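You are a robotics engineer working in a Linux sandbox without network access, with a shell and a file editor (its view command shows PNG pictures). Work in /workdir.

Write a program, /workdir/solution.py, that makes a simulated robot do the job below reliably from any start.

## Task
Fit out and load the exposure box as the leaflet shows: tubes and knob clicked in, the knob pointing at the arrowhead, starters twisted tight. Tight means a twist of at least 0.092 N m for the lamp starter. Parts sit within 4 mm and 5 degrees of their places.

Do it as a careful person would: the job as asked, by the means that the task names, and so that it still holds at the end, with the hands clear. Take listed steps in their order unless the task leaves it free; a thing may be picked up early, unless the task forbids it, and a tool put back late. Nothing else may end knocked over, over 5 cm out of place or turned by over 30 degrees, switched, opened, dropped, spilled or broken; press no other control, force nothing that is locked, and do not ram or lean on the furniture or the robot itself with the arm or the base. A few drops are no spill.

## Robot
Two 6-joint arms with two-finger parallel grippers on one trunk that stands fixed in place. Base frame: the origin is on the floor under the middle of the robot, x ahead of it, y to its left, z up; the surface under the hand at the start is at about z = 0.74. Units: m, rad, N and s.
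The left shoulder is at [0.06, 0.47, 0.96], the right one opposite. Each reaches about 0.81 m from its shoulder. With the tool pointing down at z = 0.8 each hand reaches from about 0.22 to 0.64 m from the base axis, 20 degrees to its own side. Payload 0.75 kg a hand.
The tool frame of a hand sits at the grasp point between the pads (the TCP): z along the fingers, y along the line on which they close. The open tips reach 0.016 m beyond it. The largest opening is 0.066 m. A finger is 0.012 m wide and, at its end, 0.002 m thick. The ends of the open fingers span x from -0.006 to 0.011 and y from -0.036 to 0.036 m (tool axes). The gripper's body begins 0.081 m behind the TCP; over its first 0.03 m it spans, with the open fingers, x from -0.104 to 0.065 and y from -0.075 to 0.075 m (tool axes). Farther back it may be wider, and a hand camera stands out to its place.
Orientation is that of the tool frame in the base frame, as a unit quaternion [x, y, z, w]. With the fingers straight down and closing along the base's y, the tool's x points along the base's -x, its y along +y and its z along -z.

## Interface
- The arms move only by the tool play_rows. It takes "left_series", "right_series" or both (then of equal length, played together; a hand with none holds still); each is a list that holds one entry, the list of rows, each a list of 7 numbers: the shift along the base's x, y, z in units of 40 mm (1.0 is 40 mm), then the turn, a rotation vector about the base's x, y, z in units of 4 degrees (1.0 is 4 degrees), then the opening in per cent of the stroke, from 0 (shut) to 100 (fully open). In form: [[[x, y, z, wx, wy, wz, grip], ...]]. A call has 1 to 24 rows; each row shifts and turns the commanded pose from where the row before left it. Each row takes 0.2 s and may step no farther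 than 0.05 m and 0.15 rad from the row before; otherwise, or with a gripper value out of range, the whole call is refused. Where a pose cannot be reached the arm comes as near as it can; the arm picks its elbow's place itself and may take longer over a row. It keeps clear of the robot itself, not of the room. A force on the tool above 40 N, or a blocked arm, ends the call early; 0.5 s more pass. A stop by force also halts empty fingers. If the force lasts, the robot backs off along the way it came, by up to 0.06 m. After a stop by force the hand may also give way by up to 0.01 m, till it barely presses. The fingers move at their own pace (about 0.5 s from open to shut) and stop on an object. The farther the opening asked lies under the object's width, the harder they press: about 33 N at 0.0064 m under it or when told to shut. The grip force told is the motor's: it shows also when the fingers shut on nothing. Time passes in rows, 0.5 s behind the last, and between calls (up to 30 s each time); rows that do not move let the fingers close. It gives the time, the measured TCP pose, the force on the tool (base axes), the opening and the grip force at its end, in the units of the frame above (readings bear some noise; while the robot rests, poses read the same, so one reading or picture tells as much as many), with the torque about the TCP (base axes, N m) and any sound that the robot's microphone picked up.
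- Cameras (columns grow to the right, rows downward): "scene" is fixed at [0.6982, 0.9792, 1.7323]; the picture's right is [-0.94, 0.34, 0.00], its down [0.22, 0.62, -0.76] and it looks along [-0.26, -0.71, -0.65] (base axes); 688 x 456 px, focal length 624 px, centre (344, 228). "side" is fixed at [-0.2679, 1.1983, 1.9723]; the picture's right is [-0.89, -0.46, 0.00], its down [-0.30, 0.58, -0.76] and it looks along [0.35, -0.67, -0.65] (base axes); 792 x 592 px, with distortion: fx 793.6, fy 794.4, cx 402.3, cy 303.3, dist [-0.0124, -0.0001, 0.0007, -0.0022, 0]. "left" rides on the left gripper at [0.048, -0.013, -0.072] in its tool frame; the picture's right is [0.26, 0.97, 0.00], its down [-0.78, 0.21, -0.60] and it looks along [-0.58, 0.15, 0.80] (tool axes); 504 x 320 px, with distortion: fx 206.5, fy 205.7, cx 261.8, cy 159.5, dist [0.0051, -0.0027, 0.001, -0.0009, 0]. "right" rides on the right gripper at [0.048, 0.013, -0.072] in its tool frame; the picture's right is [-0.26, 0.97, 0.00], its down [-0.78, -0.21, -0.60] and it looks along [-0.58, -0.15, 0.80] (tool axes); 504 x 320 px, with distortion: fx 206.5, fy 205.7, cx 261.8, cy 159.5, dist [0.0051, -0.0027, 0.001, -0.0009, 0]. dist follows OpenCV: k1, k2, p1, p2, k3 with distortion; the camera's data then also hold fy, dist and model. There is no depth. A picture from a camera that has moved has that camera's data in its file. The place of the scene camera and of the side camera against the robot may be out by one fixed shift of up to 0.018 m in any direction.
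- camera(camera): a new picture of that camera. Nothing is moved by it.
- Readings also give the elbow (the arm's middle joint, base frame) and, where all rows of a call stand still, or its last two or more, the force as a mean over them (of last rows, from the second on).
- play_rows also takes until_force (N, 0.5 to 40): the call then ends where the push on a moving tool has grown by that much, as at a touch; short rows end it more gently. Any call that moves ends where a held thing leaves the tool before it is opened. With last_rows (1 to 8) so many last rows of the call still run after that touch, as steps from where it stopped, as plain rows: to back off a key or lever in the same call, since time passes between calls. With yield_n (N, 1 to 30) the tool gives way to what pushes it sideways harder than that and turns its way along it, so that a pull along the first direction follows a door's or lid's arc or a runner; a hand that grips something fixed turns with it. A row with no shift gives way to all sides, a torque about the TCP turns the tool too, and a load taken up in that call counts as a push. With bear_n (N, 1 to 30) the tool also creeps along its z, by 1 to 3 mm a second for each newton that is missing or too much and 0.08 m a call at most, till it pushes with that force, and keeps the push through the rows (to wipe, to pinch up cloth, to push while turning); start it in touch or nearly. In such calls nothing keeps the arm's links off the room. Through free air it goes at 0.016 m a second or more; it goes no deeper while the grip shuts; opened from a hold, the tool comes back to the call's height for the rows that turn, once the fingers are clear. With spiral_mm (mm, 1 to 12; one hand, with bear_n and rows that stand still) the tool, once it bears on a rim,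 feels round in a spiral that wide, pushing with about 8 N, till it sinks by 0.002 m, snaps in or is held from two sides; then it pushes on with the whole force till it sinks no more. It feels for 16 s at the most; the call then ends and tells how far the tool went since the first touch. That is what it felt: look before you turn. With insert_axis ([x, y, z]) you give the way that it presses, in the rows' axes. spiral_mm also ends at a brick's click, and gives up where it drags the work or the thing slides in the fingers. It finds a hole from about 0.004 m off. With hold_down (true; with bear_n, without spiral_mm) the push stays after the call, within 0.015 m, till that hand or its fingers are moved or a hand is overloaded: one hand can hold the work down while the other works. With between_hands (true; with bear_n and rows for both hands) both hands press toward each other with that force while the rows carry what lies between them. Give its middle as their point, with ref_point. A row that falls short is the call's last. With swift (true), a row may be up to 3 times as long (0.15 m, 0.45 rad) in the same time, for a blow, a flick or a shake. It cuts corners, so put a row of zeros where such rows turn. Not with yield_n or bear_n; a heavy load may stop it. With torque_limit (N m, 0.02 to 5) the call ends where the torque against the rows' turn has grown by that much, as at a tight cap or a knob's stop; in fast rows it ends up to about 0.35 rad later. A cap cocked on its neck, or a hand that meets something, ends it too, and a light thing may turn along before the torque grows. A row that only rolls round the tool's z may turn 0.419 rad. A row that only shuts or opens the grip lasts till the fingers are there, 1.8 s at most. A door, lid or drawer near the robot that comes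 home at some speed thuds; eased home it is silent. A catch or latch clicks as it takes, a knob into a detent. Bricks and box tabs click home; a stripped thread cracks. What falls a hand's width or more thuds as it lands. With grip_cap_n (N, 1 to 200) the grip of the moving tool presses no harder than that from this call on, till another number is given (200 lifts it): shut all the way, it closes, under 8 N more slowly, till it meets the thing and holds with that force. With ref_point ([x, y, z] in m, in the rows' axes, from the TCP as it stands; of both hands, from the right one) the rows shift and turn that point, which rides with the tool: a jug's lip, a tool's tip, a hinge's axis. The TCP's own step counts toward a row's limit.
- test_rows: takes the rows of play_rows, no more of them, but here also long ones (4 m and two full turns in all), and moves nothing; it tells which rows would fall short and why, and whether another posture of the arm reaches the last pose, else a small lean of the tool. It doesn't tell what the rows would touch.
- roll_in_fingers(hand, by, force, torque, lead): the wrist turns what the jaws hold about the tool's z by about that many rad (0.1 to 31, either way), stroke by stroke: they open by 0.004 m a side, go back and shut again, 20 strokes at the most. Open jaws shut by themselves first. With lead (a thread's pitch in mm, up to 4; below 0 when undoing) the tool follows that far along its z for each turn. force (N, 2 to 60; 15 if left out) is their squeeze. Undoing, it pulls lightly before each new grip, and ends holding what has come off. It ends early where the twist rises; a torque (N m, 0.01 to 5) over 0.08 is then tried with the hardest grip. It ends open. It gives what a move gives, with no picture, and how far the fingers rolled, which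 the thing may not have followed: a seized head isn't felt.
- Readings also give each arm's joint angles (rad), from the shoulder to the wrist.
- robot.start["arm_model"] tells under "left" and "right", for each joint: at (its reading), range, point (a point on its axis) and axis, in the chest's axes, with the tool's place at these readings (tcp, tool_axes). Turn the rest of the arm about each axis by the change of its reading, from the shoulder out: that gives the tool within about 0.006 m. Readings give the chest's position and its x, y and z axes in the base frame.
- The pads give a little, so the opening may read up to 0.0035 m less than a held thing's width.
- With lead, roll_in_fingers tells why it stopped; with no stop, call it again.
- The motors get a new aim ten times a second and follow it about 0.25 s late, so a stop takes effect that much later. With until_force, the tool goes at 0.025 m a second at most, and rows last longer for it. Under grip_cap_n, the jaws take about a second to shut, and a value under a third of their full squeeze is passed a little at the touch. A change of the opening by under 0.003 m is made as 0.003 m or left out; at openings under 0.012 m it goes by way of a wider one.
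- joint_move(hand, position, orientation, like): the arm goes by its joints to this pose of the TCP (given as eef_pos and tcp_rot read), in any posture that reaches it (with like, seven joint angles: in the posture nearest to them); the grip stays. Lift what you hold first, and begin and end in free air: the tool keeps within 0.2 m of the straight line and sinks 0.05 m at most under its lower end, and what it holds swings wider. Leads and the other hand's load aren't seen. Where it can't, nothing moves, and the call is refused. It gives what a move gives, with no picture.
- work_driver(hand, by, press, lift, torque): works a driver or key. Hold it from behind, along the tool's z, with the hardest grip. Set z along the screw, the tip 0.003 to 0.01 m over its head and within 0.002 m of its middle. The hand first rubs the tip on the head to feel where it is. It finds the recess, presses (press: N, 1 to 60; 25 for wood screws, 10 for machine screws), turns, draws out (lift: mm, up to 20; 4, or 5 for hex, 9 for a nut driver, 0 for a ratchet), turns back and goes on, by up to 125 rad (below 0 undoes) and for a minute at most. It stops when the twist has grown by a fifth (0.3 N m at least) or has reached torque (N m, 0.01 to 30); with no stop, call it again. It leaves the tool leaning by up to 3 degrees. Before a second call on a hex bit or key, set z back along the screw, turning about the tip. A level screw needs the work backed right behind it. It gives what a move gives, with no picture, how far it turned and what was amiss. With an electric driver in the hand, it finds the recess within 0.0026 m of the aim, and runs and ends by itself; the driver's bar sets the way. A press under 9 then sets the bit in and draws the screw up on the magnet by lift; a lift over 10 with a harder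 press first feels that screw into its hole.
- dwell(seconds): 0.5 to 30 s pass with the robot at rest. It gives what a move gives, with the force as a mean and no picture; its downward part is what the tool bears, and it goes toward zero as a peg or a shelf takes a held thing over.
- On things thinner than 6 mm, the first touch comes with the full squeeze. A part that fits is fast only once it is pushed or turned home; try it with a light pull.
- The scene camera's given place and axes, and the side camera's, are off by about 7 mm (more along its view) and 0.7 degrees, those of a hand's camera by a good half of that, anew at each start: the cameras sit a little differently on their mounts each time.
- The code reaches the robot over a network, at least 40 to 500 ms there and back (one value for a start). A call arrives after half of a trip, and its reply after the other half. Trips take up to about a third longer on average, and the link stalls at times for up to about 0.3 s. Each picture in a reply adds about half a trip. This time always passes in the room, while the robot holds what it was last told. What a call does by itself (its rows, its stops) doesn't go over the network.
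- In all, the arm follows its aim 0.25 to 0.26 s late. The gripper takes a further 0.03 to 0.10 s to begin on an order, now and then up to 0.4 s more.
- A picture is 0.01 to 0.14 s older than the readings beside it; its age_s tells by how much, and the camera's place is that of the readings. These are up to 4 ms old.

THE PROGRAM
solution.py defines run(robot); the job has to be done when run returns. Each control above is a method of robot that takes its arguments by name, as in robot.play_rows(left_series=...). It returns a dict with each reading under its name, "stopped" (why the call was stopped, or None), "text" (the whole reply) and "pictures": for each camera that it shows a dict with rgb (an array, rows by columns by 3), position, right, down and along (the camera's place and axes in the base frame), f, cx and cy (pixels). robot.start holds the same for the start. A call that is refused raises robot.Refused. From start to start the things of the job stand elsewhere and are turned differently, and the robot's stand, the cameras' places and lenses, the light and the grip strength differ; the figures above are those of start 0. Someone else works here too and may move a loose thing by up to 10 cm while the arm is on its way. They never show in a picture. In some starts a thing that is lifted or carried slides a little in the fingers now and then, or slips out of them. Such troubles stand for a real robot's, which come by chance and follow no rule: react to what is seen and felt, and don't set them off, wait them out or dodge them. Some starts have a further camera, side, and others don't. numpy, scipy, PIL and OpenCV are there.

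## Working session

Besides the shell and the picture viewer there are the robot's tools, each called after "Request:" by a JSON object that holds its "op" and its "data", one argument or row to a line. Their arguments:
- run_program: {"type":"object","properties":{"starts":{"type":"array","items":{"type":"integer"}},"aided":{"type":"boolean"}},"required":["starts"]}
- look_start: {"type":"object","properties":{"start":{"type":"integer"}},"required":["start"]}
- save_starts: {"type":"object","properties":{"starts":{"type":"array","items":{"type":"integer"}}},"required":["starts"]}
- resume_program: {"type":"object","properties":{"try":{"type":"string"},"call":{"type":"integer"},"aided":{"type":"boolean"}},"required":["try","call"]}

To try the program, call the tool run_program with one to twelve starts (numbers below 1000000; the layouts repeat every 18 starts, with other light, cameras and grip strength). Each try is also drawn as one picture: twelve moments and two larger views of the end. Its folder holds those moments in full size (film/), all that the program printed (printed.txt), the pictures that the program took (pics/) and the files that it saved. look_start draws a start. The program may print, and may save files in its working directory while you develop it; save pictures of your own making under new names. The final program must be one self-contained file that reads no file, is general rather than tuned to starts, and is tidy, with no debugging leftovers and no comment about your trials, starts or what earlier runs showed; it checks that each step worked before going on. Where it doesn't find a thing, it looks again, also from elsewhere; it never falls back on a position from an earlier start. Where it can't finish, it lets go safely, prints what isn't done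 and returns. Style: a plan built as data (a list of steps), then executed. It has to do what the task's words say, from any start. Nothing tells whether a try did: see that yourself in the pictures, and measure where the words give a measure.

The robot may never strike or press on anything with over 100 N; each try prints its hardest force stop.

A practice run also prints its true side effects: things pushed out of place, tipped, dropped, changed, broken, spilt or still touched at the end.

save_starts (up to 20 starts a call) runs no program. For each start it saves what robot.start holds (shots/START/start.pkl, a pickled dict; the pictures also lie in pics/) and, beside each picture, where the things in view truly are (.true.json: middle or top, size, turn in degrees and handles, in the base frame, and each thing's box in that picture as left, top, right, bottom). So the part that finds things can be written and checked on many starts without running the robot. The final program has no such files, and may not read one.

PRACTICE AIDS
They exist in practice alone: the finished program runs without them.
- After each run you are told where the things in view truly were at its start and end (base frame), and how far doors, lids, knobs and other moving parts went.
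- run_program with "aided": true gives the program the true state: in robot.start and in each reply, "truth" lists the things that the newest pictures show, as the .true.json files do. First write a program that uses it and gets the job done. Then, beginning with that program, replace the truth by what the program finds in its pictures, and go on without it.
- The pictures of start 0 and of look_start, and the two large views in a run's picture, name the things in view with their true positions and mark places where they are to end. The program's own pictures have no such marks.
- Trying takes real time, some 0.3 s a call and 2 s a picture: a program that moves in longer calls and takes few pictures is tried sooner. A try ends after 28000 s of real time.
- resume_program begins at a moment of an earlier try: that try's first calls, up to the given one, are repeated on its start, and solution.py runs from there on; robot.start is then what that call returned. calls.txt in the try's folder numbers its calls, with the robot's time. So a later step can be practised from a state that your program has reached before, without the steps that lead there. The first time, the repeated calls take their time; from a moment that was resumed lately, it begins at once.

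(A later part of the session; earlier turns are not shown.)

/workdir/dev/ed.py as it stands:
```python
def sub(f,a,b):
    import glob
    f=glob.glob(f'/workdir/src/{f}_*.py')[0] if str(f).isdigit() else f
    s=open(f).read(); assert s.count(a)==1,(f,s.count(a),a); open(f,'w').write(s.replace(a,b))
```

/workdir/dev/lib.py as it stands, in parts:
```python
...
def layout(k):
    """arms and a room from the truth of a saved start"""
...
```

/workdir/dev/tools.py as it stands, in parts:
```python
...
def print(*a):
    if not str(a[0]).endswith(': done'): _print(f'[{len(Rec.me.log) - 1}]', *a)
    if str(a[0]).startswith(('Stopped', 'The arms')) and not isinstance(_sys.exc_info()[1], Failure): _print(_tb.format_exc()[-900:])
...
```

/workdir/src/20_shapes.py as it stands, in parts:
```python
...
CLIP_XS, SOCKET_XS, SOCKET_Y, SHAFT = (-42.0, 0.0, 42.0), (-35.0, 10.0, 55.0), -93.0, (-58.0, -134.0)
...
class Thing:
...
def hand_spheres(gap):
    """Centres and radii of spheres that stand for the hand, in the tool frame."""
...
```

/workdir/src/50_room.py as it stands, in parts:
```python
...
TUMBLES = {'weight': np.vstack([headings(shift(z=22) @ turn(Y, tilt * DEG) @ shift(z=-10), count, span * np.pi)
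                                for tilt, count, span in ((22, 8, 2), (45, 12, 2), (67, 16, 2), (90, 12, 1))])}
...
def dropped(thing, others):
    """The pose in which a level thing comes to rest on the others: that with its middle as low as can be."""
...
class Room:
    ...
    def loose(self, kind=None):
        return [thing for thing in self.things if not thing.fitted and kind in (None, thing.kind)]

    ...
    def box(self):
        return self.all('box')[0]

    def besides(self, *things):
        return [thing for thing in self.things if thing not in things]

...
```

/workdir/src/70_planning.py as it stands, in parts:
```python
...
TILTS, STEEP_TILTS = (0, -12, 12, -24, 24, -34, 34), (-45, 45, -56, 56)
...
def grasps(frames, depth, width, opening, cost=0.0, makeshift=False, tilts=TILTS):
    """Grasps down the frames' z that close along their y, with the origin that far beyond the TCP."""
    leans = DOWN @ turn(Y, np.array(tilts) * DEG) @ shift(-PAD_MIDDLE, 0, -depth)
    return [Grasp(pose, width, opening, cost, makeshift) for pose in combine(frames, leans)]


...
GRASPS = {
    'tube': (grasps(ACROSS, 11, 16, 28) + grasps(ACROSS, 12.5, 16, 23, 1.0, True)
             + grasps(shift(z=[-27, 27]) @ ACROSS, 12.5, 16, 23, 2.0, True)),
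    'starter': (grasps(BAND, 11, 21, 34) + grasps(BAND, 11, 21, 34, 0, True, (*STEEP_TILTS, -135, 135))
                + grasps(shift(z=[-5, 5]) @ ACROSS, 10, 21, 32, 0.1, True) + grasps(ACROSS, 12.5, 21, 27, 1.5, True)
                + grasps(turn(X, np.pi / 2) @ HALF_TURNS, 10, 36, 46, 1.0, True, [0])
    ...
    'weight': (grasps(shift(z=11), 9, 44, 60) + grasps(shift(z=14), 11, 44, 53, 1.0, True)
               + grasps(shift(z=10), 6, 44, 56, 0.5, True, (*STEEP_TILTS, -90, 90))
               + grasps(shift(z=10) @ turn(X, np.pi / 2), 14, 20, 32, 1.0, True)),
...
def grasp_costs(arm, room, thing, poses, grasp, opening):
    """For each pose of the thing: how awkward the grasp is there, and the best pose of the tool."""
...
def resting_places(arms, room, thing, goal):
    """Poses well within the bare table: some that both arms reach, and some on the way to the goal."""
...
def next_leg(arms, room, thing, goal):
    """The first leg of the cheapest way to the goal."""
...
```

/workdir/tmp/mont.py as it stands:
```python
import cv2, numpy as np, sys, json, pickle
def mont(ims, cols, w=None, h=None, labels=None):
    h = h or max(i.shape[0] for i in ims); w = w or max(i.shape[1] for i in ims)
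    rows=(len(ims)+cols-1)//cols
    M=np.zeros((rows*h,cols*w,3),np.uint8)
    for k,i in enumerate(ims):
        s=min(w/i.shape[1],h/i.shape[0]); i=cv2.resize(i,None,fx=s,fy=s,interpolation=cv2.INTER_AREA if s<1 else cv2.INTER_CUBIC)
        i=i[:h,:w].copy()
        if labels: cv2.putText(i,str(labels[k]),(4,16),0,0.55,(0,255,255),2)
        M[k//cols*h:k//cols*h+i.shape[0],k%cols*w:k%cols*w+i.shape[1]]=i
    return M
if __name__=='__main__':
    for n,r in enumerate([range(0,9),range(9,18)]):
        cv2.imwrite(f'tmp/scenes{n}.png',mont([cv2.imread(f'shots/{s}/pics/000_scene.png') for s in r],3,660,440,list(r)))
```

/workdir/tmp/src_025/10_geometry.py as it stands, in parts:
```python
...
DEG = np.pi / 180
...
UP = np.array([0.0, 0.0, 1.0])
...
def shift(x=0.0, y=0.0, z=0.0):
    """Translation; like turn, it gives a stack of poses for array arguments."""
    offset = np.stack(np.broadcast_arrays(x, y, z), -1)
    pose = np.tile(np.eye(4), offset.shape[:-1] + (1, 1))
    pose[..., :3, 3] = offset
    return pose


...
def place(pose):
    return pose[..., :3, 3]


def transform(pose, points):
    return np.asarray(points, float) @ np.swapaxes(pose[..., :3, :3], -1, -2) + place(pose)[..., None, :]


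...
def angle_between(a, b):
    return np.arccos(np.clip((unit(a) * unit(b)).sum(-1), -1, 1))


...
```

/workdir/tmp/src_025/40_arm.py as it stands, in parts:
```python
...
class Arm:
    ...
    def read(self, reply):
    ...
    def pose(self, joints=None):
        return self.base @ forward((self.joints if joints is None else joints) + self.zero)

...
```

```bash
cd /workdir && cat src/30_vision*; cat dev/tools.py; cat dev/all.py; cat dev/lib.py
```

```text
# ---------------------------------------------------------------------------------------------------------------
# Vision
# ---------------------------------------------------------------------------------------------------------------

# Mean and spread of log(red / green), log(blue / green) and log(green).
HUES = {
    'teal': ((-0.37, 0.08, 4.35), (0.13, 0.07, 0.65)),
    'table': ((0.17, -0.22, 4.75), (0.055, 0.06, 0.5)),
    'white': ((0.01, -0.055, 5.25), (0.06, 0.055, 0.35)),
    'grey': ((-0.02, -0.06, 4.65), (0.08, 0.07, 0.3)),
    'olive': ((0.01, -0.165, 4.65), (0.035, 0.035, 0.3)),
    'dark': ((0.0, -0.05, 3.7), (0.1, 0.09, 0.4)),
    'wood': ((0.2, -0.43, 4.9), (0.07, 0.1, 0.6)),
    'brown': ((0.43, -0.42, 4.5), (0.09, 0.14, 0.6)),
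    'red': ((1.0, -0.16, 4.2), (0.24, 0.09, 0.7)),
    'pink': ((0.66, 0.31, 4.5), (0.19, 0.11, 0.7)),
    'lilac': ((0.04, 0.19, 5.1), (0.06, 0.07, 0.6)),
    'green': ((-0.6, -0.38, 4.7), (0.27, 0.16, 0.7)),
}
FINGER_HUE = (0.005, -0.08, 3.5)
BLENDS = {
    'metal': {'white': 1, 'grey': 1},
    'steel': {'metal': 1, 'olive': 1},
    'paper': {'steel': 1},
    'plastic': {'steel': 1},
    'pane': {'olive': 1, 'grey': 0.7, 'lilac': 0.7, 'white': 0.6, 'teal': 0.6, 'dark': 0.6},
    'mirror': {'table': 0.5, 'metal': 0.5, 'dark': 0.5, 'brown': 0.5, 'wood': 0.5, 'olive': 0.3},
    'black': {'dark': 1, 'grey': 1, 'olive': 0.5},
    'hole': {'red': 1, 'dark': 1, 'steel': 1},
    'ply': {'wood': 1, 'table': 0.5},
}


def sample(image, pixels):
    grid = np.asarray(pixels, np.float32)
    if grid.ndim == 2:
        return sample(image, grid[:, None])[:, 0]
    return cv2.remap(image, grid[..., 0], grid[..., 1], cv2.INTER_LINEAR, borderMode=cv2.BORDER_CONSTANT)


class View:
    """An undistorted picture, the pose of its camera and a mask of what the hand leaves free."""

    def __init__(self, picture, pose, cast=np.zeros(3)):
        self.pose, self.cast, self.joints = pose, cast, None
        self.focal = np.array([picture['f'], picture.get('fy', picture['f'])])
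        self.centre = np.array([picture['cx'], picture['cy']])
        self.size = np.array(picture['rgb'].shape[1::-1])
        matrix = np.array([[self.focal[0], 0, self.centre[0]], [0, self.focal[1], self.centre[1]], [0, 0, 1]])
        maps = cv2.initUndistortRectifyMap(matrix, np.array(picture.get('dist', np.zeros(5)), float), None, matrix,
                                           tuple(self.size), cv2.CV_32FC1)
        self.rgb = cv2.remap(picture['rgb'].astype(np.float32), *maps, cv2.INTER_CUBIC, None, cv2.BORDER_REPLICATE)
        self.smooth = cv2.GaussianBlur(self.rgb, (0, 0), 0.6) / 210
        self.free = np.zeros(self.rgb.shape[:2], np.float32)
        self.free[2:-2, 2:-2] = 1

    def features(self):
        red, green, blue = cv2.split(np.log(np.maximum(cv2.GaussianBlur(self.rgb, (0, 0), 0.8), 0) + 4))
        return red - green, blue - green, green

    def own_cast(self):
        """How far the hues are off in this picture: roughly by the grey fingers, then by the table if it shows."""
        features = np.stack(self.features(), -1)[::4, ::4]
        cast = np.median(features[(self.free[::4, ::4] < 0.5) & (features[..., 2] < 4.4)], 0) - FINGER_HUE
        for window in 0.09, 0.07, 0.07:
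            offsets = features - HUES['table'][0]
            table = (np.abs(offsets - cast) < (window, window, 0.6)).all(-1)
            if table.mean() > 0.1:
                cast = np.median(offsets[table], 0)
        return cast

    @lru_cache(maxsize=2)
    def hues(self):
        features = [feature - float(offset) for feature, offset in zip(self.features(), self.cast)]
        odds = {name: np.exp(-0.5 * sum(((f - m) / s) ** 2 for f, m, s in zip(features, *hue)))
                for name, hue in HUES.items()}
        total = sum(odds.values()) + 0.005
        return {name: value / total for name, value in odds.items()}

    @lru_cache(maxsize=30)
    def colour(self, name):
        """For each pixel, the chance that it has this colour."""
        if name in BLENDS:
            return sum(share * self.colour(part) for part, share in BLENDS[name].items())
        return self.hues()[name]

    def pixels(self, local):
        return local[..., :2] / np.maximum(local[..., 2:], 1.0) * self.focal + self.centre

    def project(self, points):
        return self.pixels(transform(inverse(self.pose), points))

    def rays(self, pixels):
        return np.c_[(pixels - self.centre) / self.focal, np.ones(len(pixels))]

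    def on_level(self, pixels, height):
        """Where the pixels' rays meet a level plane."""
        rays = self.rays(pixels) @ self.pose[:3, :3].T
        return place(self.pose) + rays * ((height - self.pose[Z, 3]) / np.minimum(rays[:, 2:], -1e-3))

    def cover(self, local, margin=3):
        """Masks the convex hull of points in the camera's frame."""
        hull = cv2.convexHull(np.clip(self.pixels(local), -4000, 4000).astype(np.int32))
        cv2.fillConvexPoly(self.free, hull, 0)
        cv2.polylines(self.free, [hull], True, 0, 2 * margin)

    def hidden(self, local, others):
        """Which of these points in the camera's frame lie behind one of the other things."""
        hidden = np.zeros(len(local), bool)
        for other in others:
            to_other = inverse(other.pose) @ self.pose
            middle, towards = transform(inverse(to_other), [other.shape.middle])[0], unit(local)
            near = np.flatnonzero(norm(np.cross(towards, middle)) < other.shape.radius)
            if len(near):
                depths = other.shape.cast(place(to_other), towards[near] @ to_other[:3, :3].T)[0]
                hidden[near] |= depths < norm(local[near]) - 2
        return hidden


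def visible_edges(view, shape, pose, others):
    """The shape's edge points that show in the picture, their normals there and the colours on both sides."""
    to_camera = inverse(view.pose) @ pose
    eye = place(inverse(to_camera))
    points, tangents = shape.edges(eye)
    local = transform(to_camera, points)
    keep = (local[:, Z] > 15) & (sample(view.free, view.pixels(local)) > 0.9)
    keep[keep] = ~view.hidden(local[keep], others)
    points, local, pixels = points[keep], local[keep], view.pixels(local[keep])
    normals = unit(view.pixels(local + 0.1 * tangents[keep] @ to_camera[:3, :3].T) - pixels) @ [[0, 1], [-1, 0]]
    (depth_a, colour_a, face_a), (depth_b, colour_b, face_b) = (
        shape.cast(eye, view.rays(pixels + side * normals) @ to_camera[:3, :3]) for side in (-0.15, 0.15))
    keep = ((np.abs(np.minimum(depth_a, depth_b) - local[:, Z]) < 2.5)
            & ((colour_a != colour_b) | (face_a != face_b) | (np.abs(depth_a - depth_b) > 3)))
    return points[keep], pixels[keep], normals[keep], colour_a[keep], colour_b[keep]


def nearest_edges(view, pixels, normals, before, after, reach):
    """Seeks along each normal for a step between the two colours; gives its pixel and a weight."""
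    steps = np.arange(-reach - 2, reach + 2.1, 0.5)
    lines = pixels[:, None] + steps[:, None] * normals[:, None]
    profile = sum(sample(view.smooth, lines + side * normals[:, None, ::-1] * (1, -1)) for side in (-1, 0, 1)) / 3
    slope, steps = norm(profile[:, 5:-3] - profile[:, 3:-5]), steps[4:-4]
    free = sample(view.free, lines)
    trust = free[:, :-8] * free[:, 8:]
    for name in {*before, *after} - {'none'}:
        chance = sample(view.colour(name), lines)
        ahead, behind = chance[:, :-8], chance[:, 8:]
        for own, other, here, there in (before, after, ahead, behind), (after, before, behind, ahead):
            trust[own == name] *= 0.1 + here[own == name]
            outline = (own == name) & (other == 'none')
            trust[outline] *= 1.1 - there[outline]
    peak = (slope >= np.roll(slope, 1, 1)) & (slope >= np.roll(slope, -1, 1))
    peak[:, [0, -1]] = False
    merit = peak * np.minimum(slope, 0.1) ** 0.7 * trust * np.exp(-(steps / reach) ** 2)
    rows, best = np.arange(len(pixels)), np.clip(merit.argmax(1), 1, len(steps) - 2)
    left, top, right = (slope[rows, best + k] for k in (-1, 0, 1))
    offset = steps[best] + np.clip(0.25 * (left - right) / np.minimum(left - 2 * top + right, -1e-6), -0.5, 0.5)
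    weight = np.minimum(top / 0.04, 1) * np.minimum(trust[rows, best], 1) * peak[rows, best]
    return pixels + offset[:, None] * normals, weight * ((before != after) | (reach < 5))


def edge_slopes(view, points, normals, frame):
    """How many pixels each edge point moves along its normal as its thing shifts and turns in the frame."""
    local, to_frame = transform(inverse(view.pose), points), inverse(frame)
    pull = normals * view.focal / local[:, 2:]
    pull = np.c_[pull, -(pull * local[:, :2]).sum(1) / local[:, Z]] @ (to_frame @ view.pose)[:3, :3].T
    return np.c_[pull, np.cross(transform(to_frame, points), pull)]


def adjust(view, points, goals, normals, weights, pose, prior, reach):
    """Moves a pose so that its points fall on the edges. The prior is (pose, frame, spread in that frame)."""
    expected, frame, spread = prior
    to_frame, stiffness = inverse(frame), np.diag(1 / np.asarray(spread, float) ** 2)
    for stage in range(5):
        placed = transform(pose, points)
        misses, slopes = ((goals - view.project(placed)) * normals).sum(1), edge_slopes(view, placed, normals, frame)
        scale = max(0.6, reach / (3 + stage))
        weighted = slopes.T * weights / (1 + (misses / scale) ** 2) ** 2 / (2 * scale) ** 2
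        drift = to_vector(to_frame @ pose @ inverse(expected) @ frame)
        step = np.linalg.solve(weighted @ slopes + stiffness, weighted @ misses - stiffness @ drift)
        pose = frame @ from_vector(step) @ to_frame @ pose
    return pose, np.abs(misses)


def fit(view, shape, pose, spread, frame=None, others=(), reaches=(8, 5, 3, 2.5)):
    """Fits the shape's edges to the picture; gives the pose and how well each of its visible edge points was met."""
    prior = pose, shift(*transform(pose, [shape.middle])[0]) if frame is None else frame, spread
    for reach in reaches:
        points, pixels, normals, before, after = visible_edges(view, shape, pose, others)
        if len(points) < 15:
            return prior[0], np.zeros(1)
        goals, weights = nearest_edges(view, pixels, normals, before, after, reach)
        pose, misses = adjust(view, points, goals, normals, weights, pose, prior, reach)
    return pose, weights * (misses < 1)


def agreement(view, shape, pose, offsets=np.zeros((1, 3)), others=(), grid=24):
    """How well the picture has the shape's colours (-1 to 1, 0 where unseen), for each offset of the pose.

    Also gives the share of the shape that is in sight.
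    """
    to_camera = inverse(view.pose) @ pose
    local = transform(to_camera, shape.points[::3])
    outline = np.clip(view.pixels(local), -0.5 * view.size, 1.5 * view.size)
    low, high = outline.min(0), outline.max(0)
    border = 0.12 * (high - low) + 2
    pixels = np.stack(np.meshgrid(*np.linspace(low - border, high + border, grid).T), -1).reshape(-1, 2)
    rays = view.rays(pixels)
    depths, colours, _ = shape.cast(place(inverse(to_camera)), rays @ to_camera[:3, :3])
    hit = colours != 'none'
    if hit.sum() < 8:
        return np.zeros(len(offsets)), 0.0
    fringe = cv2.dilate(hit.reshape(grid, grid).astype(np.uint8), np.ones((3, 3))).ravel() > hit
    points = rays * np.where(hit, depths, np.median(depths[hit]))[:, None]
    used = hit | fringe
    points, colours = points[used], colours[used]
    moved = view.pixels(points + (offsets @ view.pose[:3, :3])[:, None])
    seen = sample(view.free, moved) * ~view.hidden(points, others)
    names, counts = np.unique(colours[colours != 'none'], return_counts=True)
    outside, total = colours == 'none', 0
    stray = np.zeros(seen[:, outside].shape)
    for name, count in zip(names, counts):
        chance = sample(view.colour(name), moved)
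        total = total + ((2 * chance - 1) * seen)[:, colours == name].mean(1) * count ** 0.5
        stray = np.maximum(stray, chance[:, outside] * (count > 0.25 * counts.max()))
    around = ((1 - 2 * stray) * seen[:, outside]).sum(1) / max(outside.sum(), 1)
    return 0.7 * total / (counts ** 0.5).sum() + 0.3 * around, seen[len(offsets) // 2, ~outside].mean()


def best_match(view, shape, poses, reach, count=7, others=()):
    """Slides each pose over its level within the reach; gives the best agreement and its pose."""
    offsets = np.array([(x, y, 0) for x, y in product(np.linspace(-reach, reach, count), repeat=2)])
    scores = np.array([agreement(view, shape, pose, offsets, others)[0] for pose in poses])
    which, where = np.unravel_index(scores.argmax(), scores.shape)
    return scores.max(), shift(*offsets[where]) @ poses[which]


def blobs(view, colour, height, areas, known=()):
    """Middles of the patches of a colour, known things left out, whose area on that level lies in a range."""
    patches = (view.colour(colour) * view.free > 0.5).astype(np.uint8)
    patches[patches > 0] = ~view.hidden(2000 * view.rays(np.argwhere(patches)[:, ::-1]), known)
    patches = cv2.morphologyEx(patches, cv2.MORPH_CLOSE, np.ones((3, 3)))
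    count, labels, stats, _ = cv2.connectedComponentsWithStats(patches)
    found = []
    for label in np.flatnonzero(stats[1:, cv2.CC_STAT_AREA] >= 8) + 1:
        pixels = np.argwhere(labels == label)[:, ::-1].astype(float)
        points = view.on_level(pixels, height)
        depths = (points - place(view.pose)) @ view.pose[:3, Z]
        area = depths ** 3 / view.focal.prod() / abs(view.pose[Z, 3] - height)
        if areas[0] < area.sum() < areas[1] and depths.min() < 700:
            found.append(area @ points / area.sum())
    return found


def fit_fingers(view, gap, prior):
    """Fits the fingers' edges; gives the tool's pose in the frame that the view's pose is in."""
    lines = [(FINGER_TIP[0], FINGER_WAIST[0], np.linspace(0.06, 0.8, 14), -1),
             (FINGER_TIP[1], FINGER_WAIST[1], np.linspace(0.08, 0.95, 14), 1),
             (FINGER_TIP[0], FINGER_TIP[1], np.linspace(0.3, 0.7, 3), 1)]
    points, ahead = (np.vstack([on_finger(start + np.outer(run + lead * sense * side, end - start), gap, side)
                                for side in (-1, 1) for start, end, run, sense in lines]) for lead in (0, 0.01))
    light = np.log(view.smooth.mean(2) + 0.1)

    def outline(pose):
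        pixels = view.project(transform(pose, points))
        return pixels, unit(view.project(transform(pose, ahead)) - pixels) @ [[0, 1], [-1, 0]]

    across, along = np.linspace(-15, 15, 25), np.linspace(-30, 30, 25)
    poses = combine(view.pose @ shift(*np.meshgrid(across, across, along)), inverse(view.pose) @ prior[0])
    pixels, normals = outline(poses)
    inside, outside = (sample(light, pixels + side * normals) for side in (-3, 3))
    pose = poses[(np.clip(outside - inside, -0.2, 0.4) * (inside < np.log(0.6))).mean(1).argmax()]
    for reach in (6, 4, 3, 2):
        pixels, normals = outline(pose)
        steps = np.arange(-reach - 1, reach + 1.1, 0.25)
        profile = sample(light, pixels[:, None] + steps[:, None] * normals[:, None])
        slope = (profile[:, 4:] - profile[:, :-4]) * (profile[:, :-4] < np.log(0.6))
        best = slope.argmax(1)
        weights = np.clip(slope.max(1) / 0.1, 0, 1) * (best > 0) * (best < slope.shape[1] - 1)
        goals = pixels + steps[2:-2][best, None] * normals
        pose, misses = adjust(view, points, goals, normals, 4 * weights, pose, prior, reach)
    return pose, (weights * (misses < 0.8)).mean()
# development only
import pickle as _pk, time as _time, sys as _sys, traceback as _tb
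np.set_printoptions(precision=0, suppress=True, linewidth=200, legacy="1.25")
def _callers():
    f, out = _sys._getframe(2), []
    while f:
        if f.f_code.co_name not in ('g', 'call', '<lambda>', '<module>'): out.append(f.f_code.co_name)
        if f.f_code.co_name == 'run': break
        f = f.f_back
    return out[::-1]
class Rec:
    def __init__(s, robot):
        s._r = robot; s.start = robot.start; s.Refused = robot.Refused; s.step = 'survey'; s.room = None
        s.log = [('start', {}, s._strip(robot.start), {})]; s.time = 0; s.first = 0; Rec.me = s
    def _strip(s, r):
        r = dict(r)
        if r.get('pictures'): r['pictures'] = {c: {k: v for k, v in p.items() if k != 'rgb'} for c, p in r['pictures'].items()}
        return r
    def __getattr__(s, name):
        f = getattr(s._r, name)
        def call(**kw):
            r = f(**kw); s.log.append((name, kw, s._strip(r), dict(step=s.step, stack=_callers(), cpu=_time.process_time()))); s.time = r.get('time_s', s.time); return r
        return call
    def tag(s, **kw): s.log[-1][3].update(kw)
    def note(s, *a): s.log[-1][3].setdefault('notes', []).append(' '.join(map(str, a)))
    def save(s): _pk.dump(s.log, open('log.pkl', 'wb'))
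def _wrap(cls, name, after):
    f = getattr(cls, name)
    def g(s, *a, **k):
        r = f(s, *a, **k); after(s, r, *a, **k); return r
    setattr(cls, name, g)
def _after(name, after):
    f = globals()[name]
    def g(*a, **k):
        r = f(*a, **k); after(r, *a, **k); return r
    globals()[name] = g
def _things(room): return room and [(t.kind, t.pose, t.fitted) for t in room.things]
_wrap(Arm, 'view', lambda s, v: s.robot.tag(side=s.side, joints=s.joints, gap=s.gap, pose=v.pose, mount=s.mount, zero=s.zero, base=s.base, cast=v.cast, held=s.held and (s.held.kind, s.held.pose), things=_things(s.robot.room)))
_wrap(Arm, 'command', lambda s, r, aims, **k: s.robot.tag(side=s.side, joints=s.joints, aim=s.aim, aims=np.array(aims), pose=s.pose(), held=s.held and (s.held.kind, s.held.pose)))
_wrap(Arm, 'drive', lambda s, r, path, push=NO_PUSH, **k: s.robot.tag(path=np.array(path), push=push, goal=s.pose(path[-1])))
_wrap(Room, '__init__', lambda s, r: setattr(Rec.me, 'room', s))
_wrap(Room, 'update', lambda s, r, *a, **k: Rec.me.tag(things_after=_things(s)))
_wrap(Setback, '__init__', lambda s, r, text: Rec.me.note('SETBACK', text))
_after('look_in_hand', lambda v, arm: Rec.me.tag(held_after=arm.held.pose))
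_after('as_seen', lambda M, view, room, arm, base: Rec.me.tag(as_seen=M))
_after('misfit', lambda r, *a: (Rec.me.note('misfit', *np.round(r[:3], 1), '|', *np.round(r[3:] / DEG, 1)), Rec.me.tag(misfit=r, goal=a[4], thing=(a[3].kind, a[3].pose))))
_after('follow_box', lambda r, room, view: (Rec.me.note('box', *np.round(place(room.box.pose)[:2], 1)), Rec.me.tag(box=room.box.pose)))
_after('next_leg', lambda l, arms, room, thing, *a: Rec.me.note('leg', l and (l.arm.side, GRASPS[thing.kind].index(l.grasp), l.grasp.width, round(angle_between(l.tool[:3, Z], -UP) / DEG), place(thing.pose), place(l.end), l.last)))
def true_pose(t):
    c = np.array(t['centre']) * 1000 - [0, 0, 740]; a = t['yaw'] * DEG; n = t['name']
    kind = next(k for k in ('box', 'leaflet', 'rest', 'tube', 'starter', 'knob', 'glass', 'screen', 'pad', 'weight', '') if k in n)
    if kind == 'tube' or kind == 'starter' and 60 < t['tilt'] < 120: return kind, shift(*c) @ turn(Z, a) @ LYING
    if kind == 'starter': return kind, shift(*c) @ turn(Y, t['tilt'] * DEG)
    if kind == 'leaflet': return kind, shift(c[0], c[1], 0) @ turn(Z, a + 90 * DEG) @ shift(x=-96.5) @ turn(Y, 36 * DEG)
    return kind, shift(c[0], c[1], c[2] - 500 * t['size'][2]) @ turn(Z, a + 90 * DEG)
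def extra(r):
    return [l for l in r['text'].split('\n') if l and not l.startswith(('left_', 'right_', 'time_s', 'chest', 'left joints', 'right joints'))]
def checkpoint(robot, name, arms, room):
    n = len(robot.log) - 1 + robot.first
    _pk.dump((n, [{k: (v.__dict__ if isinstance(v, (Thing, Grasp)) else v) for k, v in a.__dict__.items() if k != 'robot'} for a in arms], {k: ([t.__dict__ for t in v] if k == 'things' else v) for k, v in room.__dict__.items()}), open(f'ck_{n}_{name.replace(" ", "")}.pkl', 'wb'))
    return n
def restore(robot, path):
    robot.first, As, R = _pk.load(open(path, 'rb')); arms = []
    for d in As:
        a = Arm.__new__(Arm); a.__dict__.update(d); a.robot = robot; a.held = a.held and Thing(**a.held); a.grasp = a.grasp and Grasp(**a.grasp); arms.append(a)
    room = Room(); room.__dict__.update(R); room.things = [Thing(**t) for t in room.things]
    return arms, room
_persist, _run = persist, run
def persist(arms, room, step):
    Rec.me.step = step.name; checkpoint(Rec.me, step.name, arms, room); Rec.me.tag(box=room.box.pose); Rec.me.save()
    return _persist(arms, room, step)
_print = print
def print(*a):
    if not str(a[0]).endswith(': done'): _print(f'[{len(Rec.me.log) - 1}]', *a)
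    if str(a[0]).startswith(('Stopped', 'The arms')) and not isinstance(_sys.exc_info()[1], Failure): _print(_tb.format_exc()[-900:])
def run(robot):
    robot = Rec(robot)
    try: globals().get('main', _run)(robot)
    finally: robot.save(); _print('time', robot.time, 'cpu', round(_time.process_time()), 'calls', len(robot.log))
# whole program, logged
"""loads the sources as one namespace, for offline work"""
import glob as _g, pickle, json, os, time, sys
sys.path.insert(0,'/workdir/tmp')
for _f in sorted(_g.glob('/workdir/src/[1-8]*.py')): exec(compile(open(_f).read(),_f,'exec'))
from mont import mont
np.set_printoptions(precision=2,suppress=True,linewidth=200)
def load(run): return pickle.load(open(f'/workdir/runs/{run}/log.pkl','rb'))
_maps={}
def picture(run,log,i,cam):
    if run not in _maps:
        m={}
        for c in('left','right','scene','side'):
            files=sorted(_g.glob(f'/workdir/runs/{run}/pics/*_{c}.png'),key=lambda f:int(os.path.basename(f).split('_')[0]))
            idx=[k for k,e in enumerate(log) if c in (e[2].get('pictures') or {})]
            m.update({(k,c):f for k,f in zip(idx[::-1],files[::-1])})
        _maps[run]=m
    return dict(log[i][2]['pictures'][cam],rgb=cv2.imread(_maps[run][i,cam])[:,:,::-1].copy())
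def draw(v,items=(),k=2,mask=False,gamma=0.75):
    im=255*(np.clip(v.rgb[:,:,::-1],0,255)/255)**gamma
    if mask: im[...,2]+=60*(1-v.free)
    im=cv2.resize(np.clip(im,0,255).astype(np.uint8),None,fx=k,fy=k,interpolation=cv2.INTER_CUBIC)
    for kind,M in items:
        for p in (visible_edges(v,SHAPES[kind],M,())[1]+0.5)*k-0.5: cv2.circle(im,(int(p[0]*16),int(p[1]*16)),12,(0,0,255),-1,cv2.LINE_AA,4)
    return im
def show(ims,cols,w,h,labels=None): cv2.imwrite('/workdir/tmp/a.png',mont(ims,cols,w,h,labels) if labels else mont(ims,cols,w,h))
def told(p):
    M=shift(*(np.array(p['position'])*1000-[0,0,740])); M[:3,:3]=Rotation.from_matrix(np.array([p['right'],p['down'],p['along']]).T).as_matrix(); return M
def tcp(r,s):
    M=shift(*(np.array(r[s+'_eef_pos'])*1000-[0,0,740])); M[:3,:3]=Rotation.from_quat(r[s+'_tcp_rot']).as_matrix(); return M
def plot(D,w=420,h=280,title='',dots=False,x=None):
    D=np.asarray(D,float).reshape(len(D),-1); im=np.full((h,w,3),255,np.uint8); lo,hi=min(D.min(),0),max(D.max(),0)+1e-9
    x=np.arange(len(D)) if x is None else np.asarray(x,float); xs=35+(x-x.min())/max(np.ptp(x),1e-9)*(w-45); fy=lambda y:h-12-(y-lo)/(hi-lo)*(h-30)
    st=10**np.floor(np.log10((hi-lo)/2)); st*=2 if (hi-lo)/st>10 else 1
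    for y in np.arange(np.ceil(lo/st)*st,hi,st): cv2.line(im,(30,int(fy(y))),(w,int(fy(y))),(215,215,215) if abs(y)>1e-9 else (0,0,0)); cv2.putText(im,f'{y:g}'[:5],(0,int(fy(y))+4),0,.38,(0,0,0))
    for c,d in zip([(0,0,220),(0,160,0),(220,0,0),(0,170,220),(200,0,200),(120,120,120)],D.T):
        P=np.c_[xs,fy(d)].astype(np.int32)
        if dots:
            for p in P: cv2.circle(im,tuple(p),2,c,-1)
        else: cv2.polylines(im,[P],False,c,1,cv2.LINE_AA)
    cv2.putText(im,f'{title} x:{x.min():.3g}..{x.max():.3g}',(40,12),0,.45,(0,0,0)); return im
exec(open('/workdir/dev/tools.py').read().split('def true_pose')[1].split('def extra')[0].join(['def true_pose','']))
_casts={}
def cast_of(run,log,side):
    if (run,side) not in _casts:
        c=[view_at(run,log,i,0).own_cast() for i in [i for i,e in enumerate(log) if e[0]=='camera' and e[1]['camera']==side][:18]]
        _casts[run,side]=np.median([x for x in c if x is not None],0)
    return _casts[run,side]
def views(run,whats,log=None):
    """(view, tags, true things in the estimated world) with the final calibration"""
    log=log or load(run); cal={t['side']:t['cal'] for _,_,_,t in log if 'cal' in t}
    tb=[true_pose(t)[1] for e in log for t in e[2].get('truth',[]) if 'box' in t['name']][0]; W=views.W=cal["right"][3]@inverse(tb)
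    for i,(n,kw,r,t) in enumerate(log):
        if n=='camera' and t.get('what') in whats:
            zero,base,mount=cal[t['side']][:3]; v=View(picture(run,log,i,t['side']),base@forward(t['joints']+zero)@mount,cast_of(run,log,t['side']))
            for side,part in product((-1,1),(np.vstack([FINGER_TIP,FINGER_WAIST,FINGER_ROOT]),KNUCKLE)): v.cover(transform(inverse(mount),on_finger(part,t['gap'],side)))
            T=[true_pose(x) for x in r['truth']]
            yield v,t,[Thing(k,W@M) for k,M in T if k in SHAPES]
def crop(v,items,k=3,pad=12):
    uv=np.vstack([v.project(transform(M,SHAPES[kd].points)) for kd,M in items]); lo=np.clip(uv.min(0)-pad,0,v.size-8).astype(int)*k; hi=np.clip(uv.max(0)+pad,8,v.size).astype(int)*k
    return draw(v,items,k)[lo[1]:hi[1],lo[0]:hi[0]]
RUNS8=[f'008_start{n}' for n in(0,2,3,6,10,15)]
def layout(k):
    """arms and a room from the truth of a saved start"""
    class R: start=pickle.load(open(f'/workdir/shots/{k}/start.pkl','rb'))
    T={}
    for f in _g.glob(f'/workdir/shots/{k}/pics/*.true.json'):
        for t in json.load(open(f))['things']: T[t['name'],tuple(np.round(t['centre'],2))]=t
    room=Room(); room.things+=[Thing(*true_pose(t)) for t in T.values() if true_pose(t)[0] in SHAPES]
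    room.box.fitted=True; room.bare=5.*((GRID[...,0]>room.box.pose[0,3]-200)&(abs(GRID[...,1])<650))
    for t in T.values():
        if "rest" in t["name"]: room.covered=9.*(abs(transform(inverse(true_pose(t)[1]),GRID)[...,:2])<52).all(-1)
    return [Arm(R,'left'),Arm(R,'right')],room
def shots_of(run,whats,log=None):
    """(index, view as the program had it, tags, true things in the estimated world)"""
    log=log or load(run); cal={t['side']:t['cal'] for _,_,_,t in log if 'cal' in t}
    tb=[true_pose(t)[1] for e in log for t in e[2].get('truth',[]) if 'box' in t['name']][0]; W=views.W=cal["right"][3]@inverse(tb)
    for i,(n,kw,r,t) in enumerate(log):
        if n=='camera' and t.get('what') in whats:
            v=View(picture(run,log,i,t['side']),t['pose'],cast_of(run,log,t['side']))
            for side,part in product((-1,1),(np.vstack([FINGER_TIP,FINGER_WAIST,FINGER_ROOT]),KNUCKLE)): v.cover(transform(inverse(t['mount']),on_finger(part,t['gap'],side)))
            yield i,v,t,[Thing(k,W@M) for k,M in map(true_pose,r['truth']) if k in SHAPES]

def view_at(run,log,i,cast=1):
    """the picture of call i as the program had it"""
    t=log[i][3]; v=View(picture(run,log,i,t['side']),t['pose'],cast_of(run,log,t['side']) if cast else np.zeros(3)); v.joints=t['joints']
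    for side,part in product((-1,1),(np.vstack([FINGER_TIP,FINGER_WAIST,FINGER_ROOT]),KNUCKLE)): v.cover(transform(inverse(t['mount']),on_finger(part,t['gap'],side)))
    return v
def world(log):
    """true -> estimated world"""
    return [t['box'] for *_,t in log if 'box' in t][0]@inverse([true_pose(t)[1] for e in log for t in e[2].get('truth',[]) if 'box' in t['name']][0])

def replay_view(a,run,log,i):
    """Arm.view of the present code on a logged picture"""
    t=log[i][3]; a.joints,a.gap=t['joints'],t['gap']
    class R:
        @staticmethod
        def camera(camera): return dict(pictures={camera:picture(run,log,i,camera)})
    a.robot=R; return a.view()
def stored(kind,*whats):
    if not hasattr(stored,'D'): stored.D=pickle.load(open('/workdir/tmp/views.pkl','rb'))
    for d in stored.D:
        if d['kind']==kind and d['what'] in whats:
            v=View(dict(d['pic'],rgb=cv2.imread(d['file'])[:,:,::-1].copy()),d['pose'],d['cast'])
            for side,part in product((-1,1),(np.vstack([FINGER_TIP,FINGER_WAIST,FINGER_ROOT]),KNUCKLE)): v.cover(transform(inverse(d['mount']),on_finger(part,d['gap'],side)))
            yield d,v
def err_of(P,M):
    """error of P against truth M in the truth's axes (mm, deg), modulo half turns"""
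    e=to_vector(inverse(M)@P)
    if abs(e[5])>2: e=to_vector(inverse(M)@P@turn(Z,np.pi))
    return e*[1,1,1,1/DEG,1/DEG,1/DEG]
```

```bash
cd /workdir && cat > tmp/t106.py <<'E'
exec(open('/workdir/dev/lib.py').read())
np.set_printoptions(precision=1)
arms,room=layout(0); B=room.box.pose; w=room.loose('weight')[0]
room.things=[t for t in room.things if t.kind=='box' or t is w or t.kind=='stand']
for j in (-1,-4,-7):
    w.pose=shift(430,-300)@TUMBLES['weight'][j]
    print(place(w.pose), w.middle, w.pose[:3,Z])
    for n,g in enumerate(GRASPS['weight']):
        c,t=grasp_costs(arms[1],room,w,w.pose[None],g,g.opening)
        flat=shift(430,-300)[None]
        c2,t2=grasp_costs(arms[1],room,w,flat,g,g.opening)
        centres, radii = hand_spheres(g.opening)
        tl=flat[0]@g.pose; low=(transform(tl,centres)[:,Z]-radii-8*(radii>0)).min()
        print(n,g.width,round(angle_between(g.pose[:3,Z],-UP)/DEG),c,round(angle_between(t[0,:3,Z],-UP)/DEG),'| flat',c2,round(low,1))
E
python tmp/t106.py
```

```text
[ 439.7 -302.6   22. ] [ 430. -300.   22.] [-1.   0.3  0. ]
0 44 0 [inf] 90 | flat [0.] 4.0
1 44 12 [inf] 78 | flat [0.2] 3.0
2 44 12 [inf] 102 | flat [0.1] 3.2
3 44 24 [inf] 66 | flat [0.6] 2.4
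4 44 24 [inf] 114 | flat [0.5] 2.7
5 44 34 [inf] 56 | flat [1.1] 2.1
6 44 34 [inf] 124 | flat [1.] 2.5
7 44 0 [inf] 90 | flat [0.] 9.0
8 44 12 [inf] 78 | flat [0.2] 8.0
9 44 12 [inf] 102 | flat [0.1] 8.1
10 44 24 [inf] 66 | flat [0.6] 7.2
11 44 24 [inf] 114 | flat [0.5] 7.5
12 44 34 [inf] 56 | flat [1.1] 6.8
13 44 34 [inf] 124 | flat [1.] 7.2
14 44 45 [1.8] 45 | flat [inf] -2.4
15 44 45 [2.] 45 | flat [inf] -10.9
16 44 56 [1.] 34 | flat [inf] -21.1
17 44 56 [1.2] 34 | flat [inf] -37.2
18 44 90 [0.] 0 | flat [inf] -77.0
19 44 90 [0.] 0 | flat [inf] -110.0
20 20 90 [0.] 0 | flat [inf] -78.0
21 20 90 [0.] 3 | flat [inf] -78.0
22 20 90 [0.1] 3 | flat [inf] -78.0
23 20 90 [0.1] 6 | flat [inf] -78.0
24 20 90 [0.1] 6 | flat [inf] -78.0
25 20 90 [0.1] 4 | flat [inf] -78.0
26 20 90 [0.] 4 | flat [inf] -78.0
[ 435.  -308.7   22. ] [ 430. -300.   22.] [-0.5  0.9  0. ]
0 44 0 [inf] 90 | flat [0.] 4.0
1 44 12 [inf] 78 | flat [0.2] 3.0
2 44 12 [inf] 102 | flat [0.1] 3.2
3 44 24 [inf] 66 | flat [0.6] 2.4
4 44 24 [inf] 114 | flat [0.5] 2.7
5 44 34 [inf] 56 | flat [1.1] 2.1
6 44 34 [inf] 124 | flat [1.] 2.5
7 44 0 [inf] 90 | flat [0.] 9.0
8 44 12 [inf] 78 | flat [0.2] 8.0
9 44 12 [inf] 102 | flat [0.1] 8.1
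10 44 24 [inf] 66 | flat [0.6] 7.2
11 44 24 [inf] 114 | flat [0.5] 7.5
12 44 34 [inf] 56 | flat [1.1] 6.8
13 44 34 [inf] 124 | flat [1.] 7.2
14 44 45 [1.8] 45 | flat [inf] -2.4
15 44 45 [1.8] 45 | flat [inf] -10.9
16 44 56 [1.] 34 | flat [inf] -21.1
17 44 56 [1.1] 34 | flat [inf] -37.2
18 44 90 [0.1] 0 | flat [inf] -77.0
19 44 90 [0.1] 0 | flat [inf] -110.0
20 20 90 [0.] 0 | flat [inf] -78.0
21 20 90 [0.] 3 | flat [inf] -78.0
22 20 90 [0.] 3 | flat [inf] -78.0
23 20 90 [0.] 6 | flat [inf] -78.0
24 20 90 [0.1] 6 | flat [inf] -78.0
25 20 90 [0.] 4 | flat [inf] -78.0
26 20 90 [0.] 4 | flat [inf] -78.0
[ 427.4 -309.7   22. ] [ 430. -300.   22.] [0.3 1.  0. ]
0 44 0 [inf] 90 | flat [0.] 4.0
1 44 12 [inf] 78 | flat [0.2] 3.0
2 44 12 [inf] 102 | flat [0.1] 3.2
3 44 24 [inf] 66 | flat [0.6] 2.4
4 44 24 [inf] 114 | flat [0.5] 2.7
5 44 34 [inf] 56 | flat [1.1] 2.1
6 44 34 [inf] 124 | flat [1.] 2.5
7 44 0 [inf] 90 | flat [0.] 9.0
8 44 12 [inf] 78 | flat [0.2] 8.0
9 44 12 [inf] 102 | flat [0.1] 8.1
10 44 24 [inf] 66 | flat [0.6] 7.2
11 44 24 [inf] 114 | flat [0.5] 7.5
12 44 34 [inf] 56 | flat [1.1] 6.8
13 44 34 [inf] 124 | flat [1.] 7.2
14 44 45 [1.8] 45 | flat [inf] -2.4
15 44 45 [1.8] 45 | flat [inf] -10.9
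16 44 56 [1.1] 34 | flat [inf] -21.1
17 44 56 [1.1] 34 | flat [inf] -37.2
18 44 90 [0.] 0 | flat [inf] -77.0
19 44 90 [0.] 0 | flat [inf] -110.0
20 20 90 [0.] 0 | flat [inf] -78.0
21 20 90 [0.] 3 | flat [inf] -78.0
22 20 90 [0.] 3 | flat [inf] -78.0
23 20 90 [0.1] 6 | flat [inf] -78.0
24 20 90 [0.1] 6 | flat [inf] -78.0
25 20 90 [0.1] 4 | flat [inf] -78.0
26 20 90 [0.] 4 | flat [inf] -78.0
```

```bash
cd /workdir && python - <<'E'
exec(open('dev/ed.py').read())
sub(70,"grasps(shift(z=10), 6, 44, 56, 0.5, True, (*STEEP_TILTS, -90, 90))","grasps(shift(z=13), 6, 44, 56, 0.5, True, (*STEEP_TILTS, -90, 90))")
E
time python tmp/t105.py
```

```text
0 (array([-124.,  101.,   22.]), 90) [None] 2.2
0 (array([-172.,   21.,   22.]), 90) [None] 2.3
0 (array([ -31., -188.,   22.]), 90) [None] 2.0
0 (array([-139.,  -42.,   22.]), 90) [None] 2.3
0 (array([ -55., -278.,   22.]), 90) [None] 2.1
1 (array([-116.,   35.,   22.]), 90) [None] 2.5
1 (array([-141.,   61.,   22.]), 90) [None] 2.6
1 (array([ -53., -182.,   22.]), 90) [None] 2.0
1 (array([-122.,   52.,   22.]), 90) [None] 2.4
2 (array([  10., -141.,   56.]), 90) [None] 1.9
6 (array([  49., -180.,   45.]), 90) [None] 1.6
6 (array([  37., -224.,   22.]), 90) [None] 1.5
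6 (array([  47., -132.,   56.]), 90) [None] 1.6
6 (array([-170.,  -96.,   22.]), 90) [None] 2.0
8 (array([ -60., -210.,   22.]), 90) [None] 2.0
8 (array([  66., -298.,   22.]), 90) [None] 1.7
8 (array([-112., -270.,   22.]), 90) [None] 2.0
12 (array([-171., -220.,   22.]), 90) [None] 1.9
12 (array([  96., -239.,   22.]), 90) [None] 1.6
12 (array([-135.,  -45.,   22.]), 90) [None] 2.0
12 (array([-108., -191.,   22.]), 90) [None] 2.0
16 (array([-168., -122.,   22.]), 90) [None] 2.1
16 (array([-172., -272.,   22.]), 90) [None] 1.8
16 (array([-102., -124.,   22.]), 90) [None] 2.1
16 (array([-164.,   45.,   22.]), 90) [None] 1.7
16 (array([-156., -270.,   22.]), 90) [None] 1.8
16 (array([-144., -134.,   22.]), 90) [None] 2.0
Counter({1: 33, None: 27, 2: 24})
real	2m16.243s
user	2m11.770s
sys	0m4.173s
```

```bash
cd /workdir && cat > tmp/t106.py <<'E'
exec(open('/workdir/dev/lib.py').read())
np.set_printoptions(precision=1)
arms,room=layout(0); B=room.box.pose; w=room.loose('weight')[0]
room.things=[t for t in room.things if t.kind=='box' or t is w or t.kind=='stand']
for j in (-1,-7):
    w.pose=B@shift(-55,-278)@TUMBLES['weight'][j]
    print(place(w.pose), w.middle, w.pose[:3,Z])
    places=resting_places(arms,room,w,B@shift(0,7,74)); print(len(places), places[:,Z,Z])
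    for n,g in enumerate(GRASPS['weight']):
      for a in arms:
        c,t=grasp_costs(a,room,w,w.pose[None],g,g.opening)
        if np.isfinite(c[0]):
            c2,t2=grasp_costs(a,room,w,places,g,g.opening)
            centres, radii = hand_spheres(g.opening)
            tl=g.pose; low=(transform(tl,centres)[:,Z]-radii-8*(radii>0)).min()
            print(a.side,n,g.width,round(angle_between(g.pose[:3,Z],-UP)/DEG),c,round(angle_between(t[0,:3,Z],-UP)/DEG),'| flat',c2[places[:,Z,Z]>.9].min(),c2[places[:,Z,Z]<.9].min(),round(low,1))
E
python tmp/t106.py
```

```text
[ 339.7 -329.6   22. ] [ 330. -327.   22.] [-1.   0.3  0. ]
44 [1. 1. 1. 1. 1. 1. 1. 1. 1. 1. 0. 0. 0. 0. 0. 0. 0. 0. 0. 0. 0. 0. 1. 1. 1. 1. 1. 1. 1. 1. 1. 1. 0. 0. 0. 0. 0. 0. 0. 0. 0. 0. 0. 0.]
right 14 44 45 [1.7] 45 | flat 1.8130259292992392 1.749088401211242 0.6
right 15 44 45 [2.] 47 | flat inf 1.8129852533953754 -7.9
right 16 44 56 [1.] 34 | flat inf 1.015352687418761 -18.1
right 17 44 56 [1.1] 34 | flat inf 1.071043637983142 -34.2
right 18 44 90 [0.1] 0 | flat inf 0.018543396699463605 -74.0
right 19 44 90 [0.1] 0 | flat inf 0.019474540994962437 -107.0
right 20 20 90 [0.1] 0 | flat inf 0.01748802048117199 -78.0
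right 21 20 90 [0.1] 3 | flat inf 0.021515934551721353 -78.0
right 22 20 90 [0.1] 3 | flat inf 0.027833274726845814 -78.0
right 23 20 90 [0.1] 6 | flat inf 0.042368755140545306 -78.0
right 24 20 90 [0.1] 9 | flat inf 0.05682810018159393 -78.0
right 25 20 90 [0.1] 4 | flat inf 0.03533792003616148 -78.0
right 26 20 90 [0.1] 4 | flat inf 0.026552890911363747 -78.0
[ 327.4 -336.7   22. ] [ 330. -327.   22.] [0.3 1.  0. ]
44 [1. 1. 1. 1. 1. 1. 1. 1. 1. 1. 0. 0. 0. 0. 0. 0. 0. 0. 0. 0. 0. 0. 1. 1. 1. 1. 1. 1. 1. 1. 1. 1. 0. 0. 0. 0. 0. 0. 0. 0. 0. 0. 0. 0.]
right 14 44 45 [1.8] 45 | flat 1.8130259292992392 1.749088401211242 0.6
right 15 44 45 [2.] 47 | flat inf 1.8129852533953754 -7.9
right 16 44 56 [1.1] 34 | flat inf 1.015352687418761 -18.1
right 17 44 56 [1.1] 34 | flat inf 1.071043637983142 -34.2
right 18 44 90 [0.1] 0 | flat inf 0.018543396699463605 -74.0
right 19 44 90 [0.1] 0 | flat inf 0.019474540994962437 -107.0
right 20 20 90 [0.1] 0 | flat inf 0.01748802048117199 -78.0
right 21 20 90 [0.] 3 | flat inf 0.021515934551721353 -78.0
right 22 20 90 [0.1] 3 | flat inf 0.027833274726845814 -78.0
right 23 20 90 [0.1] 6 | flat inf 0.042368755140545306 -78.0
right 24 20 90 [0.1] 9 | flat inf 0.05682810018159393 -78.0
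right 25 20 90 [0.1] 4 | flat inf 0.03533792003616148 -78.0
right 26 20 90 [0.1] 4 | flat inf 0.026552890911363747 -78.0
```

```bash
cd /workdir && cat > tmp/t106.py <<'E'
exec(open('/workdir/dev/lib.py').read())
np.set_printoptions(precision=1)
arms,room=layout(0); B=room.box.pose; w=room.loose('weight')[0]
room.things=[t for t in room.things if t.kind=='box' or t is w or t.kind=='stand']
room.things+=[Thing('glass',B@shift(0,49,46),True),Thing('screen',B@shift(0,49,51),True),Thing('pad',B@shift(0,49,53),True),Thing('knob',B@shift(*SHAFT,34.8),True)]+[Thing('starter',B@shift(x,SOCKET_Y,40.5),True) for x in SOCKET_XS]
for j in range(-12,0):
    w.pose=B@shift(-55,-278)@TUMBLES['weight'][j]
    l=next_leg(arms,room,w,B@shift(0,7,74))
    w.pose=dropped(w,room.besides(w))
    l2=next_leg(arms,room,w,B@shift(0,7,74))
    print(j,place(w.pose), w.middle, w.pose[:3,Z],w.pose[:3,X], l and GRASPS['weight'].index(l.grasp), l2 and GRASPS['weight'].index(l2.grasp))
E
python tmp/t106.py
```

```text
-12 [ 320. -327.   22.] [ 330. -327.   22.] [ 1. -0.  0.] [ 0.  0. -1.] 14 14
-11 [ 320.3 -329.6   22. ] [ 330. -327.   22.] [1.  0.3 0. ] [-0.  0. -1.] None None
-10 [ 321.3 -332.    22. ] [ 330. -327.   22.] [0.9 0.5 0. ] [-0.  0. -1.] None None
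-9 [ 322.9 -334.1   22. ] [ 330. -327.   22.] [0.7 0.7 0. ] [-0.  0. -1.] None None
-8 [ 325.  -335.7   22. ] [ 330. -327.   22.] [ 0.5  0.9 -0. ] [-0.  0. -1.] 14 14
-7 [ 327.4 -336.7   22. ] [ 330. -327.   22.] [0.3 1.  0. ] [ 0. -0. -1.] 14 14
-6 [ 330. -337.   22.] [ 330. -327.   22.] [0. 1. 0.] [ 0.  0. -1.] 14 14
-5 [ 332.6 -336.7   22. ] [ 330. -327.   22.] [-0.3  1.  -0. ] [ 0.  0. -1.] 14 14
-4 [ 335.  -335.7   22. ] [ 330. -327.   22.] [-0.5  0.9 -0. ] [ 0.  0. -1.] 14 14
-3 [ 337.1 -334.1   22. ] [ 330. -327.   22.] [-0.7  0.7  0. ] [ 0.  0. -1.] 14 14
-2 [ 338.7 -332.    22. ] [ 330. -327.   22.] [-0.9  0.5  0. ] [ 0.  0. -1.] 14 14
-1 [ 339.7 -329.6   22. ] [ 330. -327.   22.] [-1.   0.3  0. ] [ 0.  0. -1.] 14 14
```

```bash
cd /workdir && python - <<'E'
exec(open('dev/ed.py').read())
sub(70,"grasps(shift(z=13), 6, 44, 56, 0.5, True, (*STEEP_TILTS, -90, 90))","grasps(shift(z=13), 6, 44, 56, 0.4, True, (*STEEP_TILTS, -90, 90))")
E
time python tmp/t105.py
```

```text
0 (array([-172.,   21.,   22.]), 90) [None] 2.7
0 (array([-139.,  -42.,   22.]), 90) [None] 2.6
1 (array([-116.,   35.,   22.]), 90) [None] 3.0
1 (array([-141.,   61.,   22.]), 90) [None] 2.9
1 (array([-122.,   52.,   22.]), 90) [None] 2.5
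16 (array([-164.,   45.,   22.]), 90) [None] 2.3
Counter({1: 33, 2: 24, 3: 21, None: 6})
real	3m13.242s
user	3m7.464s
sys	0m5.732s
```

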